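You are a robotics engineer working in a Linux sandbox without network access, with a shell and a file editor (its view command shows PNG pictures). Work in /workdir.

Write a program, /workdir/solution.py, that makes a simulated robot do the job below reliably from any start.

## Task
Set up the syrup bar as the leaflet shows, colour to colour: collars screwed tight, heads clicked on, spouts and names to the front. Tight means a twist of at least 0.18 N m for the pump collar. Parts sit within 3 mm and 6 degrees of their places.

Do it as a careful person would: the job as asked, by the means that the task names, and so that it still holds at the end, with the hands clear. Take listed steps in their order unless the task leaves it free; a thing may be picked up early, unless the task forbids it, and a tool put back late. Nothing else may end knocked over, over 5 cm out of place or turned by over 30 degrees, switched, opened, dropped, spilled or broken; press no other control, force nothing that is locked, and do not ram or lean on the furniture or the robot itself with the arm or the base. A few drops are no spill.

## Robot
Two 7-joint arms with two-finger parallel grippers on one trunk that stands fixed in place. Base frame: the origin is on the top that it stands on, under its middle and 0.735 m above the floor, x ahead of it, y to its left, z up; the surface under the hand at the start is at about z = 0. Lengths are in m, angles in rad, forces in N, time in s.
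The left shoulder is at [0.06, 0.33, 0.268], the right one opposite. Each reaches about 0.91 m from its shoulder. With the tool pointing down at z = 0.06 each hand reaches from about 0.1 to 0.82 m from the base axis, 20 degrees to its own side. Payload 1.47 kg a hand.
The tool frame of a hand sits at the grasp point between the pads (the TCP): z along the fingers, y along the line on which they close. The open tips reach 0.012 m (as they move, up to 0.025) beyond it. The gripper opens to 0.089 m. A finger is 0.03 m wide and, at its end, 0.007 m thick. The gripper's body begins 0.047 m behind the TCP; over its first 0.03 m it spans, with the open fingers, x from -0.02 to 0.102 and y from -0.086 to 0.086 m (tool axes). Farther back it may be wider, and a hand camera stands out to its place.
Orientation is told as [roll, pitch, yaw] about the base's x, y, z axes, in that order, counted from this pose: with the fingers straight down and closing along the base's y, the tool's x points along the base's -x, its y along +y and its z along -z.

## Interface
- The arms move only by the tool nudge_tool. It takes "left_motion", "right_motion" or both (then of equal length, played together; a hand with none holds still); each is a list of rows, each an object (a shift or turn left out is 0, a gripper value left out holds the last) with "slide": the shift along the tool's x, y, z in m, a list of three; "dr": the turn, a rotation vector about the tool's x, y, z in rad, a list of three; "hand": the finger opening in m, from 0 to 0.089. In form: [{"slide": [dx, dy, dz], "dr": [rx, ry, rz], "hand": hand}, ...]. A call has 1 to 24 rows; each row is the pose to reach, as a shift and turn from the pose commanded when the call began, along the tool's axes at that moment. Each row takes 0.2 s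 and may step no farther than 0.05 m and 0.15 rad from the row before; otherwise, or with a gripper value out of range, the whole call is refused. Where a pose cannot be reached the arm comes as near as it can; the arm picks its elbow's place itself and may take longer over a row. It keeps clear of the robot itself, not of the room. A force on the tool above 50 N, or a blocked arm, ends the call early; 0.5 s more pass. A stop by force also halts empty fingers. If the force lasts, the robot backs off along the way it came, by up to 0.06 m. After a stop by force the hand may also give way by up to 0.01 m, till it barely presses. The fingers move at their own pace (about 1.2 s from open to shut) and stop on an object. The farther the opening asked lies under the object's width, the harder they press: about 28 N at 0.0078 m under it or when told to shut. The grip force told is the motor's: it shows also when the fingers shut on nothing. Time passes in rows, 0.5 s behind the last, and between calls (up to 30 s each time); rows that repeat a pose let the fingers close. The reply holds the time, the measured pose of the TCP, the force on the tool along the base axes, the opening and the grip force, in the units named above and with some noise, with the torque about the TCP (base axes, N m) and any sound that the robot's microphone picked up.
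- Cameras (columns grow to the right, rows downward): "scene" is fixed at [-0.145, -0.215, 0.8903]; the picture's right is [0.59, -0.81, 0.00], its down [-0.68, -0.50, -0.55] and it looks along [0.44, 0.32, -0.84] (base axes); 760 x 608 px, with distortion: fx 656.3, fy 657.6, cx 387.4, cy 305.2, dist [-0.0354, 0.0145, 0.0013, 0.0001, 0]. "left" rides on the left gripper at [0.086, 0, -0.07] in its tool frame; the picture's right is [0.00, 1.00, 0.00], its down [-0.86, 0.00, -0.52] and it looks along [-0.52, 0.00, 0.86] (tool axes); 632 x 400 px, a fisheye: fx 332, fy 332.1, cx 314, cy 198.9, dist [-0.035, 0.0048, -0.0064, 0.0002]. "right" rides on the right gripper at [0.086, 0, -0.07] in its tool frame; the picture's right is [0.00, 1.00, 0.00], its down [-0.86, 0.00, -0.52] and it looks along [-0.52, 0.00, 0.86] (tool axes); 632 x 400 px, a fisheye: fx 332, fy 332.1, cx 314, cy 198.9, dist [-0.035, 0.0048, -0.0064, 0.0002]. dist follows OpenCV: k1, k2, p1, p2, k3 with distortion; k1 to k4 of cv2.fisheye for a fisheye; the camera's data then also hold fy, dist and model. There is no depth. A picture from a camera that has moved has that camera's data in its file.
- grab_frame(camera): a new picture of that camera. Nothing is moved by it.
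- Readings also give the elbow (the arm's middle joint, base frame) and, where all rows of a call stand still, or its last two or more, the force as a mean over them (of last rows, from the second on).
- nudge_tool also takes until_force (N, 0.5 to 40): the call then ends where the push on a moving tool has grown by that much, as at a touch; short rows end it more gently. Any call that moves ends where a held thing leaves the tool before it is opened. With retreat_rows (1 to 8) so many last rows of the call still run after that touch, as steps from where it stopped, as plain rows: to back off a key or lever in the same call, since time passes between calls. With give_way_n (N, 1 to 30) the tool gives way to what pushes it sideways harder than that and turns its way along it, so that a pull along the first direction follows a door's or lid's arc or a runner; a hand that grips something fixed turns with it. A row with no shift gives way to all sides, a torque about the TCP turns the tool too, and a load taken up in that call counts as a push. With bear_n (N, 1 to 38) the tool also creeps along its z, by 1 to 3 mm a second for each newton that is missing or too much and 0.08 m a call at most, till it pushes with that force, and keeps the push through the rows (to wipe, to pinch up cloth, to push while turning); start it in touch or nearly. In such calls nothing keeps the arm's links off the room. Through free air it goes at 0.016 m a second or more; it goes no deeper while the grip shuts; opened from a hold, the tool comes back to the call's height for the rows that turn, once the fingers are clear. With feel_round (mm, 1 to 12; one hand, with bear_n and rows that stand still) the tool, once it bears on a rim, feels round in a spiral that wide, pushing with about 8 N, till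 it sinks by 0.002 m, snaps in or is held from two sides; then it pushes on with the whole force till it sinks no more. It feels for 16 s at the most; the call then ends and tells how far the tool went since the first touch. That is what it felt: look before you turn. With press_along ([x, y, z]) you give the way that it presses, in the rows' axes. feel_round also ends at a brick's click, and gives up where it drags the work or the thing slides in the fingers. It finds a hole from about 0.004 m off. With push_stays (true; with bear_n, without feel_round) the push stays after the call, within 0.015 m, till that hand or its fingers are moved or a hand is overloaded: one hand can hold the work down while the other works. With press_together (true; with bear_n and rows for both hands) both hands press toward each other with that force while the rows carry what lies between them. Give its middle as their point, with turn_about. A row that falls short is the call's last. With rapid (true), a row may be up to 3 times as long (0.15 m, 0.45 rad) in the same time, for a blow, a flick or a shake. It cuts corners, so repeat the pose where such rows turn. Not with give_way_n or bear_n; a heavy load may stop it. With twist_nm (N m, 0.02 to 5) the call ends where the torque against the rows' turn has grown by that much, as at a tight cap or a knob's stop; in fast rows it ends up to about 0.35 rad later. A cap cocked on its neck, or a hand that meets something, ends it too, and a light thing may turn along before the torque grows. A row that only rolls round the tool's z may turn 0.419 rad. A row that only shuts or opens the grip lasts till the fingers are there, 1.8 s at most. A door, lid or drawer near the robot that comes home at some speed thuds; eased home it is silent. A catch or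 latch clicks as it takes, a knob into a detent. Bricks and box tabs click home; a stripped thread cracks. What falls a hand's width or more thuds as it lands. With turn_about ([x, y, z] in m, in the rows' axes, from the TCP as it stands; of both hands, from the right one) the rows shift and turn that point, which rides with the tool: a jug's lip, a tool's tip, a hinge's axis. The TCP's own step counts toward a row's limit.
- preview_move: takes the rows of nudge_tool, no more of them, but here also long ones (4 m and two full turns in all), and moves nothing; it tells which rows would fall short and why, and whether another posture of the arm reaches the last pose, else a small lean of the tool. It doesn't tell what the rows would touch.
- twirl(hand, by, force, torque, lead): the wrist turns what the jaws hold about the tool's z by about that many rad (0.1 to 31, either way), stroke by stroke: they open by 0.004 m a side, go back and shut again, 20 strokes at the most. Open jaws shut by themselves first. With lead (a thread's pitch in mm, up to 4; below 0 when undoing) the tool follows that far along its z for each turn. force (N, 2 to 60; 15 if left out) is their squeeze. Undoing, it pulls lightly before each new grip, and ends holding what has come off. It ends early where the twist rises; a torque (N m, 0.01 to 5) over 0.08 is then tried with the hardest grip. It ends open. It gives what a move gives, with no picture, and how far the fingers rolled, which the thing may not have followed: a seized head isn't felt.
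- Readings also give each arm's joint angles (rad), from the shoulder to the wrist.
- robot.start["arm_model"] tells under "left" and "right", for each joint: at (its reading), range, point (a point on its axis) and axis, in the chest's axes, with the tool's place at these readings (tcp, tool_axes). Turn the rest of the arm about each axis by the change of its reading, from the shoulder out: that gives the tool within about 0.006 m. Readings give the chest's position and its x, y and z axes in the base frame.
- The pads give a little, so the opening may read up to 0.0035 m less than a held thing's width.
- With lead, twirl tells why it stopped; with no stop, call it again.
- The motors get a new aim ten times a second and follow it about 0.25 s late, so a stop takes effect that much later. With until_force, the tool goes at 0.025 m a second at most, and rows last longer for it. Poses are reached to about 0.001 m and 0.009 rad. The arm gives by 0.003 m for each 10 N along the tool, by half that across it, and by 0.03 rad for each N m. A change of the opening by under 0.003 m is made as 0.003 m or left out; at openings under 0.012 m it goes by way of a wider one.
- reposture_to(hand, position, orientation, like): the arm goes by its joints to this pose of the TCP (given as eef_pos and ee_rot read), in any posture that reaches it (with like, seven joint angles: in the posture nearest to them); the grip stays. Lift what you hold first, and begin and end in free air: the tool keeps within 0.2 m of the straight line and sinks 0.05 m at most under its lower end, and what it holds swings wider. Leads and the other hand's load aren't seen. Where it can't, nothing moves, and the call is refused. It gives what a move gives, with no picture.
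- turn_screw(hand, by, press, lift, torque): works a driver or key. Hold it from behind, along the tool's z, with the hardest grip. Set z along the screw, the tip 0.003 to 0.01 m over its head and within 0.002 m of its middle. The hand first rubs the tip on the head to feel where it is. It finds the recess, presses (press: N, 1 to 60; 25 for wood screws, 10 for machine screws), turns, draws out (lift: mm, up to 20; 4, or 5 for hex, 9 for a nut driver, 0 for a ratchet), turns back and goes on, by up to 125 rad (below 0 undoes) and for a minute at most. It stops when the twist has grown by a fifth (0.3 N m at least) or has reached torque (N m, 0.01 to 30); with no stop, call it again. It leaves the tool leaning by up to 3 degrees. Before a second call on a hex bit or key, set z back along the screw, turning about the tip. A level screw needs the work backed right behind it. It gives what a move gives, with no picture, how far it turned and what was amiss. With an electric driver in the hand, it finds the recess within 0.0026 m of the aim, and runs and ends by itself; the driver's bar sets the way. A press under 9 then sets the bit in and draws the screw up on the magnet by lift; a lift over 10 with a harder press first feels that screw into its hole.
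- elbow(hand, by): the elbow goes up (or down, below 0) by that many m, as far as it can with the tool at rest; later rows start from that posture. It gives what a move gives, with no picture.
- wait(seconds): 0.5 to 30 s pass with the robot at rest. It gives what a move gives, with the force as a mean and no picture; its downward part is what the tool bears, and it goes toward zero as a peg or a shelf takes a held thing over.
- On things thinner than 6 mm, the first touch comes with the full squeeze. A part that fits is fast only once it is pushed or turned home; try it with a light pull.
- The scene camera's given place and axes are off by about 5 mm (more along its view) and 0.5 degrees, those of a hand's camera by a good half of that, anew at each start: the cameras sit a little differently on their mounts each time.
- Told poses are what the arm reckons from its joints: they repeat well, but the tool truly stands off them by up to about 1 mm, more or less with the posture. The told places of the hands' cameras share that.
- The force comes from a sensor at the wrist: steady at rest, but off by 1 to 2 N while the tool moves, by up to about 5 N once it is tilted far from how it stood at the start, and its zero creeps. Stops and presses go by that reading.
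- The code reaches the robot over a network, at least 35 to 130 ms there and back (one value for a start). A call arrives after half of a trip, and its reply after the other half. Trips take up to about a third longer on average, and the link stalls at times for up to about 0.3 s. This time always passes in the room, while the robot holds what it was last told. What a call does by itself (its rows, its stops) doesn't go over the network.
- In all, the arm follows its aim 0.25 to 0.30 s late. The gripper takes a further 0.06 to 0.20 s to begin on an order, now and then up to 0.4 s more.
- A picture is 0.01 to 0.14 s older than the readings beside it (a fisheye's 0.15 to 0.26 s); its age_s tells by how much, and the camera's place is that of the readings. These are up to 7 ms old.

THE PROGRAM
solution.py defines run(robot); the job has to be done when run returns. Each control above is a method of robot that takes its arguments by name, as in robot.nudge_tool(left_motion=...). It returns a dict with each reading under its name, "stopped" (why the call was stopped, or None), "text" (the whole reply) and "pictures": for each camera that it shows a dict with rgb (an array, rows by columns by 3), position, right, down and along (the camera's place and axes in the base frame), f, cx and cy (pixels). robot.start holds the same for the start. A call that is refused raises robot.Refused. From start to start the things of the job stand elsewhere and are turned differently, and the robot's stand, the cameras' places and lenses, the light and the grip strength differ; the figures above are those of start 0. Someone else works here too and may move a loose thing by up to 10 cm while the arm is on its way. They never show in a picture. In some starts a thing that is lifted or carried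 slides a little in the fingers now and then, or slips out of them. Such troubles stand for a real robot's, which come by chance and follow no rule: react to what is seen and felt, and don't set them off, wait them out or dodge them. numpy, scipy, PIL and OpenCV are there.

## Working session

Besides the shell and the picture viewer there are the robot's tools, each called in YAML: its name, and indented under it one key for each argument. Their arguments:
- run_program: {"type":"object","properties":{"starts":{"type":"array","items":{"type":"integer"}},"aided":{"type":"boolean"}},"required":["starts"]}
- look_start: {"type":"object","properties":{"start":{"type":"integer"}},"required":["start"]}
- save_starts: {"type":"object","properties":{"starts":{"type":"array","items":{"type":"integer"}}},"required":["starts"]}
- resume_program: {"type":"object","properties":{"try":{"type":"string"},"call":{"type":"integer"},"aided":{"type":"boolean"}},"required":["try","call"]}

Start 0 reads:
time: 0.0
left_eef_pos: [0.4261, 0.1809, 0.2978]
left_ee_rot: [0.0, 0.0, 0.002]
left_wrist_force: [0.0, 0.0, 0.0]
left_ft_torque: [0.0, 0.0, 0.0]
left_finger_gap: 0.0888
left_grip_force: 0.0
left_joint angles: [1.272, -0.405, -0.745, 2.122, -0.278, 1.335, -2.505]
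left_elbow: [0.0702, 0.4171, 0.5531]
right_eef_pos: [0.3503, -0.1753, 0.3314]
right_ee_rot: [0.0, 0.0, 0.0]
right_wrist_force: [0.0, 0.0, 0.0]
right_ft_torque: [0.0, 0.0, 0.0]
right_finger_gap: 0.0888
right_grip_force: 0.0
right_joint angles: [1.068, -0.574, -0.426, 2.215, -0.229, 1.463, -2.414]
right_elbow: [0.022, -0.445, 0.54]
chest position: [-0.0001, 0.0001, 0.268]
chest axes: [[1.0, 0.0, 0.0], [0.0, 1.0, 0.0], [0.0, 0.0, 1.0]]
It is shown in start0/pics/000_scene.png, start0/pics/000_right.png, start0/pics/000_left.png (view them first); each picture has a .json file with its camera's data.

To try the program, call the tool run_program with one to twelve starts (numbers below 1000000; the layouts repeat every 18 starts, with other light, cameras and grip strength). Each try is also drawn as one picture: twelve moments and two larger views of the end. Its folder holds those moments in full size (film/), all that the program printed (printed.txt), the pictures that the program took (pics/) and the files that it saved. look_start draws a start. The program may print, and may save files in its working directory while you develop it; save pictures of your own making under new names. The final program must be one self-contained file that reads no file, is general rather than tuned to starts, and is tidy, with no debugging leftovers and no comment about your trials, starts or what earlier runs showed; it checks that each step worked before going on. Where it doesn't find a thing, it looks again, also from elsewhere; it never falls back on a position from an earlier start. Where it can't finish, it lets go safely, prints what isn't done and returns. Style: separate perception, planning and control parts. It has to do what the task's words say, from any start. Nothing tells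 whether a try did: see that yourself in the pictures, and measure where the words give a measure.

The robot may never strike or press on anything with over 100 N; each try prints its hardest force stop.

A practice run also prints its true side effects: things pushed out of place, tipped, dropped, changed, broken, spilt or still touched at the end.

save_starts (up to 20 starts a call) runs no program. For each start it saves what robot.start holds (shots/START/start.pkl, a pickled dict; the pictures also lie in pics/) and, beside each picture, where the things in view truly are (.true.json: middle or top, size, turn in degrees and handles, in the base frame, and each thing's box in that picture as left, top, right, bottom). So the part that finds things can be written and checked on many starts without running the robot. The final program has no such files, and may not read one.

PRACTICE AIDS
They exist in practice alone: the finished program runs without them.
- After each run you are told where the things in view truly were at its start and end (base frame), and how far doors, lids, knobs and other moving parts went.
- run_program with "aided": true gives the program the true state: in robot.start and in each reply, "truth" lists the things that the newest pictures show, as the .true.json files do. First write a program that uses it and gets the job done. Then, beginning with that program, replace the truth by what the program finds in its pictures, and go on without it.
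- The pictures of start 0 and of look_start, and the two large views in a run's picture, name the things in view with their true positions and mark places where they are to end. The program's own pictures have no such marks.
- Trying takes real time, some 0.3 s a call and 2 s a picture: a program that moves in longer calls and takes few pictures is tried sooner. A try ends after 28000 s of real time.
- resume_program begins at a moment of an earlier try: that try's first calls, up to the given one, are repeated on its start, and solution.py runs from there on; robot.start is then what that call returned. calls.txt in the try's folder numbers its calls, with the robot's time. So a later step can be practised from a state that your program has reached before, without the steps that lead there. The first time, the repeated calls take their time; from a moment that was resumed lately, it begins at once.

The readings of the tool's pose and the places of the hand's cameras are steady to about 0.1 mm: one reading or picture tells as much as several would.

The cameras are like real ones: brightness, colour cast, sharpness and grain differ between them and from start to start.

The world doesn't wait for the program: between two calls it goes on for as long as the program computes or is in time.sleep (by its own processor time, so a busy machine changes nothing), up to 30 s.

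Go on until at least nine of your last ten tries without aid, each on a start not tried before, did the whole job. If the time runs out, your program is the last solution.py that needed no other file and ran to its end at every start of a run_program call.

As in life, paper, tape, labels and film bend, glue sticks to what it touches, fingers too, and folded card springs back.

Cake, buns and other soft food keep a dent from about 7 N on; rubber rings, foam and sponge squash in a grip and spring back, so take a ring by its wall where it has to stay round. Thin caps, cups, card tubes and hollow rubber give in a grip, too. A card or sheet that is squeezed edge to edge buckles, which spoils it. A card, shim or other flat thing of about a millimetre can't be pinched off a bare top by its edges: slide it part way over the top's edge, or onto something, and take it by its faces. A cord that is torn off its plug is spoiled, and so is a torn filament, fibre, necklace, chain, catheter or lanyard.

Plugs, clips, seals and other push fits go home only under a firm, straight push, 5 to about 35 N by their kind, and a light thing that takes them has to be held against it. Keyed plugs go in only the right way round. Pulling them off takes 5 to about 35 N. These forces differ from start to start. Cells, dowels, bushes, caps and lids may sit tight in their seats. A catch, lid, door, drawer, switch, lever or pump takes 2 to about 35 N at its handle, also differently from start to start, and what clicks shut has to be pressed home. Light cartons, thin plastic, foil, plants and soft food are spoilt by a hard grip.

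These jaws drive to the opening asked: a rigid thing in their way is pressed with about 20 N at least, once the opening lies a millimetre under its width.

```bash
cd /workdir; ls -laR . | head -50; cat start0/pics/*.json; nproc; free -g; python3 -c "import cv2, numpy, scipy; print(cv2.__version__, numpy.__version__, scipy.__version__)"
```

```text
.:
total 16
drwxr-xr-x  4 agent agent 4096 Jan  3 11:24 .
drwxr-xr-x 22 root  root  4096 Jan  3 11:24 ..
drwxr-xr-x  2 agent agent 4096 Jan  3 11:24 pics
drwxr-xr-x  3 agent agent 4096 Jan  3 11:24 start0

./pics:
total 8
drwxr-xr-x 2 agent agent 4096 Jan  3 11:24 .
drwxr-xr-x 4 agent agent 4096 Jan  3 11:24 ..

./start0:
total 12
drwxr-xr-x 3 agent agent 4096 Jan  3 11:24 .
drwxr-xr-x 4 agent agent 4096 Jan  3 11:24 ..
drwxr-xr-x 2 agent agent 4096 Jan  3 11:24 pics

./start0/pics:
total 1304
drwxr-xr-x 2 agent agent   4096 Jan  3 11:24 .
drwxr-xr-x 3 agent agent   4096 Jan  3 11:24 ..
-rw-r--r-- 1 agent agent    269 Jan  1  1970 000_left.json
-rw-r--r-- 1 agent agent 340622 Jan  1  1970 000_left.png
-rw-r--r-- 1 agent agent    271 Jan  1  1970 000_right.json
-rw-r--r-- 1 agent agent 335799 Jan  1  1970 000_right.png
-rw-r--r-- 1 agent agent    274 Jan  1  1970 000_scene.json
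-rw-r--r-- 1 agent agent 634801 Jan  1  1970 000_scene.png
{"position": [0.3376, 0.1807, 0.3674], "right": [-0.0024, 1.0, 0.0006], "down": [0.8572, 0.0018, 0.515], "along": [0.515, 0.0018, -0.8572], "f": 332.0, "cx": 314.0, "cy": 198.9, "fy": 332.1, "dist": [-0.035, 0.0048, -0.0064, 0.0002], "model": "fisheye", "age_s": 0.215}{"position": [0.2643, -0.1749, 0.4019], "right": [-0.0016, 1.0, 0.0002], "down": [0.8566, 0.0013, 0.5159], "along": [0.5159, 0.001, -0.8566], "f": 332.0, "cx": 314.0, "cy": 198.9, "fy": 332.1, "dist": [-0.035, 0.0048, -0.0064, 0.0002], "model": "fisheye", "age_s": 0.204}{"position": [-0.145, -0.215, 0.8903], "right": [0.5909, -0.8067, 0.0], "down": [-0.6762, -0.4953, -0.5454], "along": [0.44, 0.3223, -0.8382], "f": 656.3, "cx": 387.4, "cy": 305.2, "fy": 657.6, "dist": [-0.0354, 0.0145, 0.0013, 0.0001, 0], "model": "radial", "age_s": 0.105}2
               total        used        free      shared  buff/cache   available
Mem:               3           0           3           0           0           3
Swap:              0           0           0
4.12.0 2.3.5 1.16.1
```

View /workdir/start0/pics/000_scene.png

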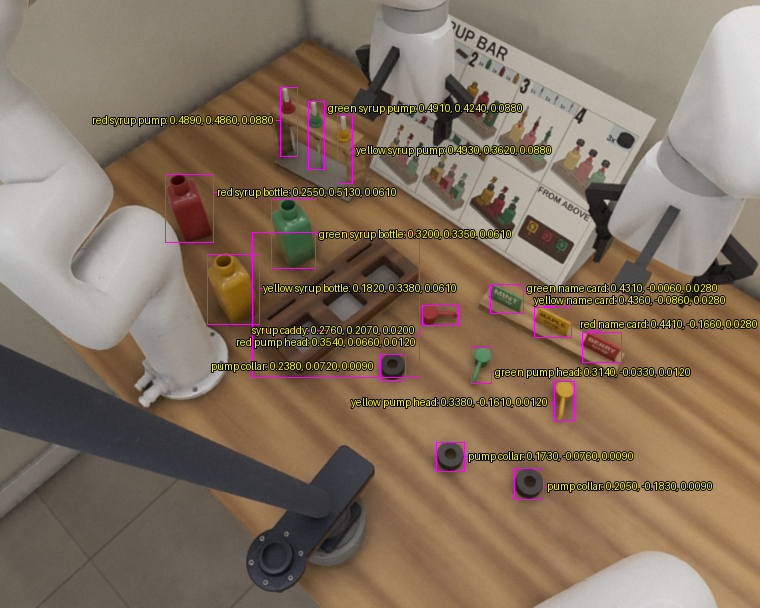

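View /workdir/start0/pics/000_right.png

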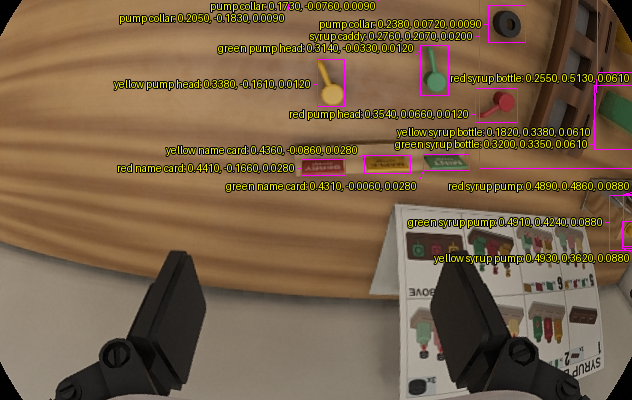

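View /workdir/start0/pics/000_left.png

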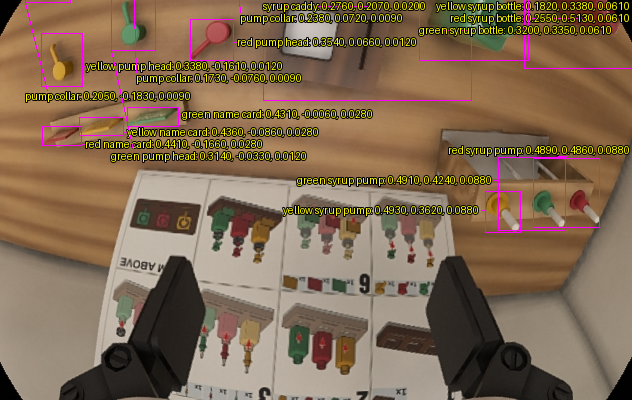

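save_starts:
  starts: [0,1,2,3,4,5,6,7,8,9,10,11,12,13,14,15,16,17]

```text
shots/0: start.pkl, pics/000_scene.true.json, pics/000_right.true.json, pics/000_left.true.json
shots/1: start.pkl, pics/000_scene.true.json, pics/000_right.true.json, pics/000_left.true.json
shots/2: start.pkl, pics/000_scene.true.json, pics/000_right.true.json, pics/000_left.true.json
shots/3: start.pkl, pics/000_scene.true.json, pics/000_right.true.json, pics/000_left.true.json
shots/4: start.pkl, pics/000_scene.true.json, pics/000_right.true.json, pics/000_left.true.json
shots/5: start.pkl, pics/000_scene.true.json, pics/000_right.true.json, pics/000_left.true.json
shots/6: start.pkl, pics/000_scene.true.json, pics/000_right.true.json, pics/000_left.true.json
shots/7: start.pkl, pics/000_scene.true.json, pics/000_right.true.json, pics/000_left.true.json
shots/8: start.pkl, pics/000_scene.true.json, pics/000_right.true.json, pics/000_left.true.json
shots/9: start.pkl, pics/000_scene.true.json, pics/000_right.true.json, pics/000_left.true.json
shots/10: start.pkl, pics/000_scene.true.json, pics/000_right.true.json, pics/000_left.true.json
shots/11: start.pkl, pics/000_scene.true.json, pics/000_right.true.json, pics/000_left.true.json
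shots/12: start.pkl, pics/000_scene.true.json, pics/000_right.true.json, pics/000_left.true.json
shots/13: start.pkl, pics/000_scene.true.json, pics/000_right.true.json, pics/000_left.true.json
shots/14: start.pkl, pics/000_scene.true.json, pics/000_right.true.json, pics/000_left.true.json
shots/15: start.pkl, pics/000_scene.true.json, pics/000_right.true.json, pics/000_left.true.json
shots/16: start.pkl, pics/000_scene.true.json, pics/000_right.true.json, pics/000_left.true.json
shots/17: start.pkl, pics/000_scene.true.json, pics/000_right.true.json, pics/000_left.true.json
```

```bash
cd /workdir; ls -R shots/0; cat shots/0/pics/000_scene.true.json; echo; python3 -c "
import pickle
d=pickle.load(open('shots/0/start.pkl','rb'))
for k,v in d.items():
    if k=='pictures':
        for c,p in v.items(): print(c,{a:(b if a!='rgb' else b.shape) for a,b in p.items()})
    else: print(k,':',v)
"
```

```text
shots/0:
pics
start.pkl

shots/0/pics:
000_left.json
000_left.png
000_left.true.json
000_right.json
000_right.png
000_right.true.json
000_scene.json
000_scene.png
000_scene.true.json
{"time_s": 0.0, "things": [{"name": "syrup caddy", "centre": [0.276, 0.207, 0.02], "size": [0.256, 0.114, 0.04], "yaw": 170.0, "tilt": 0, "foot_top_z": [0.0, 0.04], "box": [252, 232, 419, 377]}, {"name": "yellow syrup bottle", "centre": [0.182, 0.338, 0.061], "size": [0.05, 0.05, 0.122], "yaw": 73.0, "tilt": 0, "foot_top_z": [0.0, 0.122], "box": [207, 254, 259, 324]}, {"name": "yellow syrup pump", "centre": [0.493, 0.362, 0.088], "size": [0.026, 0.026, 0.152], "yaw": -88.0, "tilt": 0, "foot_top_z": [0.012, 0.164], "box": [337, 115, 352, 183]}, {"name": "yellow name card", "centre": [0.436, -0.086, 0.028], "size": [0.052, 0.003, 0.046], "yaw": -86.0, "tilt": 0, "foot_top_z": [0.005, 0.051], "box":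 [534, 307, 571, 337]}, {"name": "red syrup bottle", "centre": [0.255, 0.513, 0.061], "size": [0.05, 0.05, 0.122], "yaw": 59.0, "tilt": 0, "foot_top_z": [0.0, 0.122], "box": [165, 174, 213, 242]}, {"name": "red syrup pump", "centre": [0.489, 0.486, 0.088], "size": [0.026, 0.026, 0.152], "yaw": -88.0, "tilt": 0, "foot_top_z": [0.012, 0.164], "box": [280, 87, 297, 156]}, {"name": "red name card", "centre": [0.441, -0.166, 0.028], "size": [0.052, 0.003, 0.046], "yaw": -86.0, "tilt": 0, "foot_top_z": [0.005, 0.051], "box": [582, 332, 621, 362]}, {"name": "green syrup bottle", "centre": [0.32, 0.335, 0.061], "size": [0.05, 0.05, 0.122], "yaw": 160.0, "tilt": 0, "foot_top_z": [0.0, 0.122], "box": [271, 199, 315, 268]}, {"name": "green syrup pump", "centre": [0.491, 0.424, 0.088], "size": [0.026, 0.026, 0.152], "yaw": -88.0, "tilt": 0, "foot_top_z": [0.012, 0.164], "box": [308, 101, 324, 169]}, {"name": "green name card", "centre": [0.431, -0.006, 0.028], "size": [0.052, 0.003, 0.046], "yaw": -86.0, "tilt": 0, "foot_top_z": [0.005, 0.051], "box": [490, 284, 523, 313]}, {"name": "pump collar", "centre": [0.238, 0.072, 0.009], "size": [0.037, 0.037, 0.018], "yaw": -92.0, "tilt": 0, "foot_top_z": [0.0, 0.018], "box": [380, 354, 405, 380]}, {"name": "yellow pump head", "centre": [0.338, -0.161, 0.012], "size": [0.026, 0.058, 0.024], "yaw": -68.0, "tilt": 0, "foot_top_z": [0.0, 0.024], "box": [554, 381, 574, 420]}, {"name": "pump collar", "centre": [0.173, -0.076, 0.009], "size": [0.037, 0.037, 0.018], "yaw": 101.0, "tilt": 0, "foot_top_z": [0.0, 0.018], "box": [436, 442, 464, 471]}, {"name": "red pump head", "centre": [0.354, 0.066, 0.012], "size": [0.026, 0.058, 0.024], "yaw": 37.0, "tilt": 0, "foot_top_z": [0.0, 0.024], "box": [422, 305, 458, 325]}, {"name": "pump collar", "centre":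 [0.205, -0.183, 0.009], "size": [0.037, 0.037, 0.018], "yaw": -81.0, "tilt": 0, "foot_top_z": [0.0, 0.018], "box": [514, 468, 543, 499]}, {"name": "green pump head", "centre": [0.314, -0.033, 0.012], "size": [0.026, 0.058, 0.024], "yaw": -76.0, "tilt": 0, "foot_top_z": [0.0, 0.024], "box": [471, 347, 491, 383]}]}
stopped : None
text : time: 0.0
left_eef_pos: [0.4261, 0.1809, 0.2978]
left_ee_rot: [0.0, 0.0, 0.002]
left_wrist_force: [0.0, 0.0, 0.0]
left_ft_torque: [0.0, 0.0, 0.0]
left_finger_gap: 0.0888
left_grip_force: 0.0
left_joint angles: [1.272, -0.405, -0.745, 2.122, -0.278, 1.335, -2.505]
left_elbow: [0.0702, 0.4171, 0.5531]
right_eef_pos: [0.3503, -0.1753, 0.3314]
right_ee_rot: [0.0, 0.0, 0.0]
right_wrist_force: [0.0, 0.0, 0.0]
right_ft_torque: [0.0, 0.0, 0.0]
right_finger_gap: 0.0888
right_grip_force: 0.0
right_joint angles: [1.068, -0.574, -0.426, 2.215, -0.229, 1.463, -2.414]
right_elbow: [0.022, -0.445, 0.54]
chest position: [-0.0001, 0.0001, 0.268]
chest axes: [[1.0, 0.0, 0.0], [0.0, 1.0, 0.0], [0.0, 0.0, 1.0]]
time : 0.0
left_eef_pos : [0.4261, 0.1809, 0.2978]
left_ee_rot : [0.0, 0.0, 0.002]
left_wrist_force : [0.0, 0.0, 0.0]
left_ft_torque : [0.0, 0.0, 0.0]
left_finger_gap : 0.0888
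left_grip_force : 0.0
left_joint angles : [1.272, -0.405, -0.745, 2.122, -0.278, 1.335, -2.505]
left_elbow : [0.0702, 0.4171, 0.5531]
right_eef_pos : [0.3503, -0.1753, 0.3314]
right_ee_rot : [0.0, 0.0, 0.0]
right_wrist_force : [0.0, 0.0, 0.0]
right_ft_torque : [0.0, 0.0, 0.0]
right_finger_gap : 0.0888
right_grip_force : 0.0
right_joint angles : [1.068, -0.574, -0.426, 2.215, -0.229, 1.463, -2.414]
right_elbow : [0.022, -0.445, 0.54]
chest position : [-0.0001, 0.0001, 0.268]
chest axes : [[1.0, 0.0, 0.0], [0.0, 1.0, 0.0], [0.0, 0.0, 1.0]]
scene {'position': array([-0.145 , -0.215 ,  0.8903]), 'right': array([ 0.5909, -0.8067,  0.    ]), 'down': array([-0.6762, -0.4953, -0.5454]), 'along': array([ 0.44  ,  0.3223, -0.8382]), 'f': 656.3, 'cx': 387.4, 'cy': 305.2, 'fy': 657.6, 'dist': array([-0.0354,  0.0145,  0.0013,  0.0001,  0.    ]), 'model': 'radial', 'age_s': 0.105, 'rgb': (608, 760, 3)}
right {'position': array([ 0.2643, -0.1749,  0.4019]), 'right': array([-1.6e-03,  1.0e+00,  2.0e-04]), 'down': array([0.8566, 0.0013, 0.5159]), 'along': array([ 0.5159,  0.001 , -0.8566]), 'f': 332.0, 'cx': 314.0, 'cy': 198.9, 'fy': 332.1, 'dist': array([-0.035 ,  0.0048, -0.0064,  0.0002]), 'model': 'fisheye', 'age_s': 0.204, 'rgb': (400, 632, 3)}
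left {'position': array([0.3376, 0.1807, 0.3674]), 'right': array([-2.4e-03,  1.0e+00,  6.0e-04]), 'down': array([0.8572, 0.0018, 0.515 ]), 'along': array([ 0.515 ,  0.0018, -0.8572]), 'f': 332.0, 'cx': 314.0, 'cy': 198.9, 'fy': 332.1, 'dist': array([-0.035 ,  0.0048, -0.0064,  0.0002]), 'model': 'fisheye', 'age_s': 0.215, 'rgb': (400, 632, 3)}
arm_model : {'left': {'at': [1.27165, -0.40457, -0.74491, 2.12145, -0.27803, 1.335, -2.50525], 'range': [[-3.05433, 3.05433], [-2.02458, 2.05949], [-3.05433, 3.05433], [-0.05236, 3.15905], [-3.05433, 3.05433], [-1.65806, 3.10669], [-3.05433, 3.05433]], 'point': [[0.06, 0.33, 0.0], [0.06, 0.33, 0.0], [0.026, 0.4402, 0.2694], [0.0705, 0.4168, 0.2846], [0.3651, 0.226, 0.2767], [0.3651, 0.226, 0.2767], [0.4262, 0.1809, 0.1797]], 'axis': [[0.0, 0.0, -1.0], [0.9556, 0.2947, 0.0], [0.116, -0.3762, -0.9192], [0.5189, 0.8121, -0.2669], [-0.7824, 0.577, 0.2344], [0.5935, 0.8048, -0.0001], [0.0007, -0.0004, 1.0]], 'slides': [False, False, False, False, False, False, False], 'tcp': [0.4261, 0.1809, 0.0299], 'tool_axes': [[-1.0, -0.0009, 0.0007], [-0.0009, 1.0, 0.0004], [-0.0007, 0.0004, -1.0]]}, 'right': {'at': [1.06797, -0.57474, -0.42673, 2.21412, -0.22829, 1.46276, -2.41309], 'range': [[-3.05433, 3.05433], [-2.02458, 2.05949], [-3.05433, 3.05433], [-0.05236, 3.15905], [-3.05433, 3.05433], [-1.65806, 3.10669], [-3.05433, 3.05433]], 'point': [[0.06, -0.33, 0.0], [0.06, -0.33, 0.0], [-0.0168, -0.4696, 0.246], [0.0216, -0.4449, 0.2719], [0.2934, -0.2259, 0.3102], [0.2934, -0.2259, 0.3102], [0.3502, -0.1753, 0.2132]], 'axis': [[0.0, 0.0, 1.0], [-0.8763, 0.4818, 0.0], [-0.262, -0.4764, 0.8393], [-0.6303, 0.743, 0.225], [0.7419, 0.6619, -0.1075], [-0.6657, 0.7462, 0.0], [0.0001, 0.0001, -1.0]], 'slides': [False, False, False, False, False, False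, False], 'tcp': [0.3502, -0.1753, 0.0634], 'tool_axes': [[-1.0, 0.0, -0.0001], [0.0, 1.0, 0.0001], [0.0001, 0.0001, -1.0]]}}
```

```bash
cd /workdir; mkdir -p v; python3 -c "
import cv2,numpy as np
for g in range(3):
    ims=[cv2.imread(f'shots/{i}/pics/000_scene.png') for i in range(g*6,g*6+6)]
    ims=[cv2.resize(i,(760,608)) for i in ims]
    cv2.imwrite(f'v/m{g}.png',np.vstack([np.hstack(ims[:3]),np.hstack(ims[3:])]))
"
```

```text
(no output)
```

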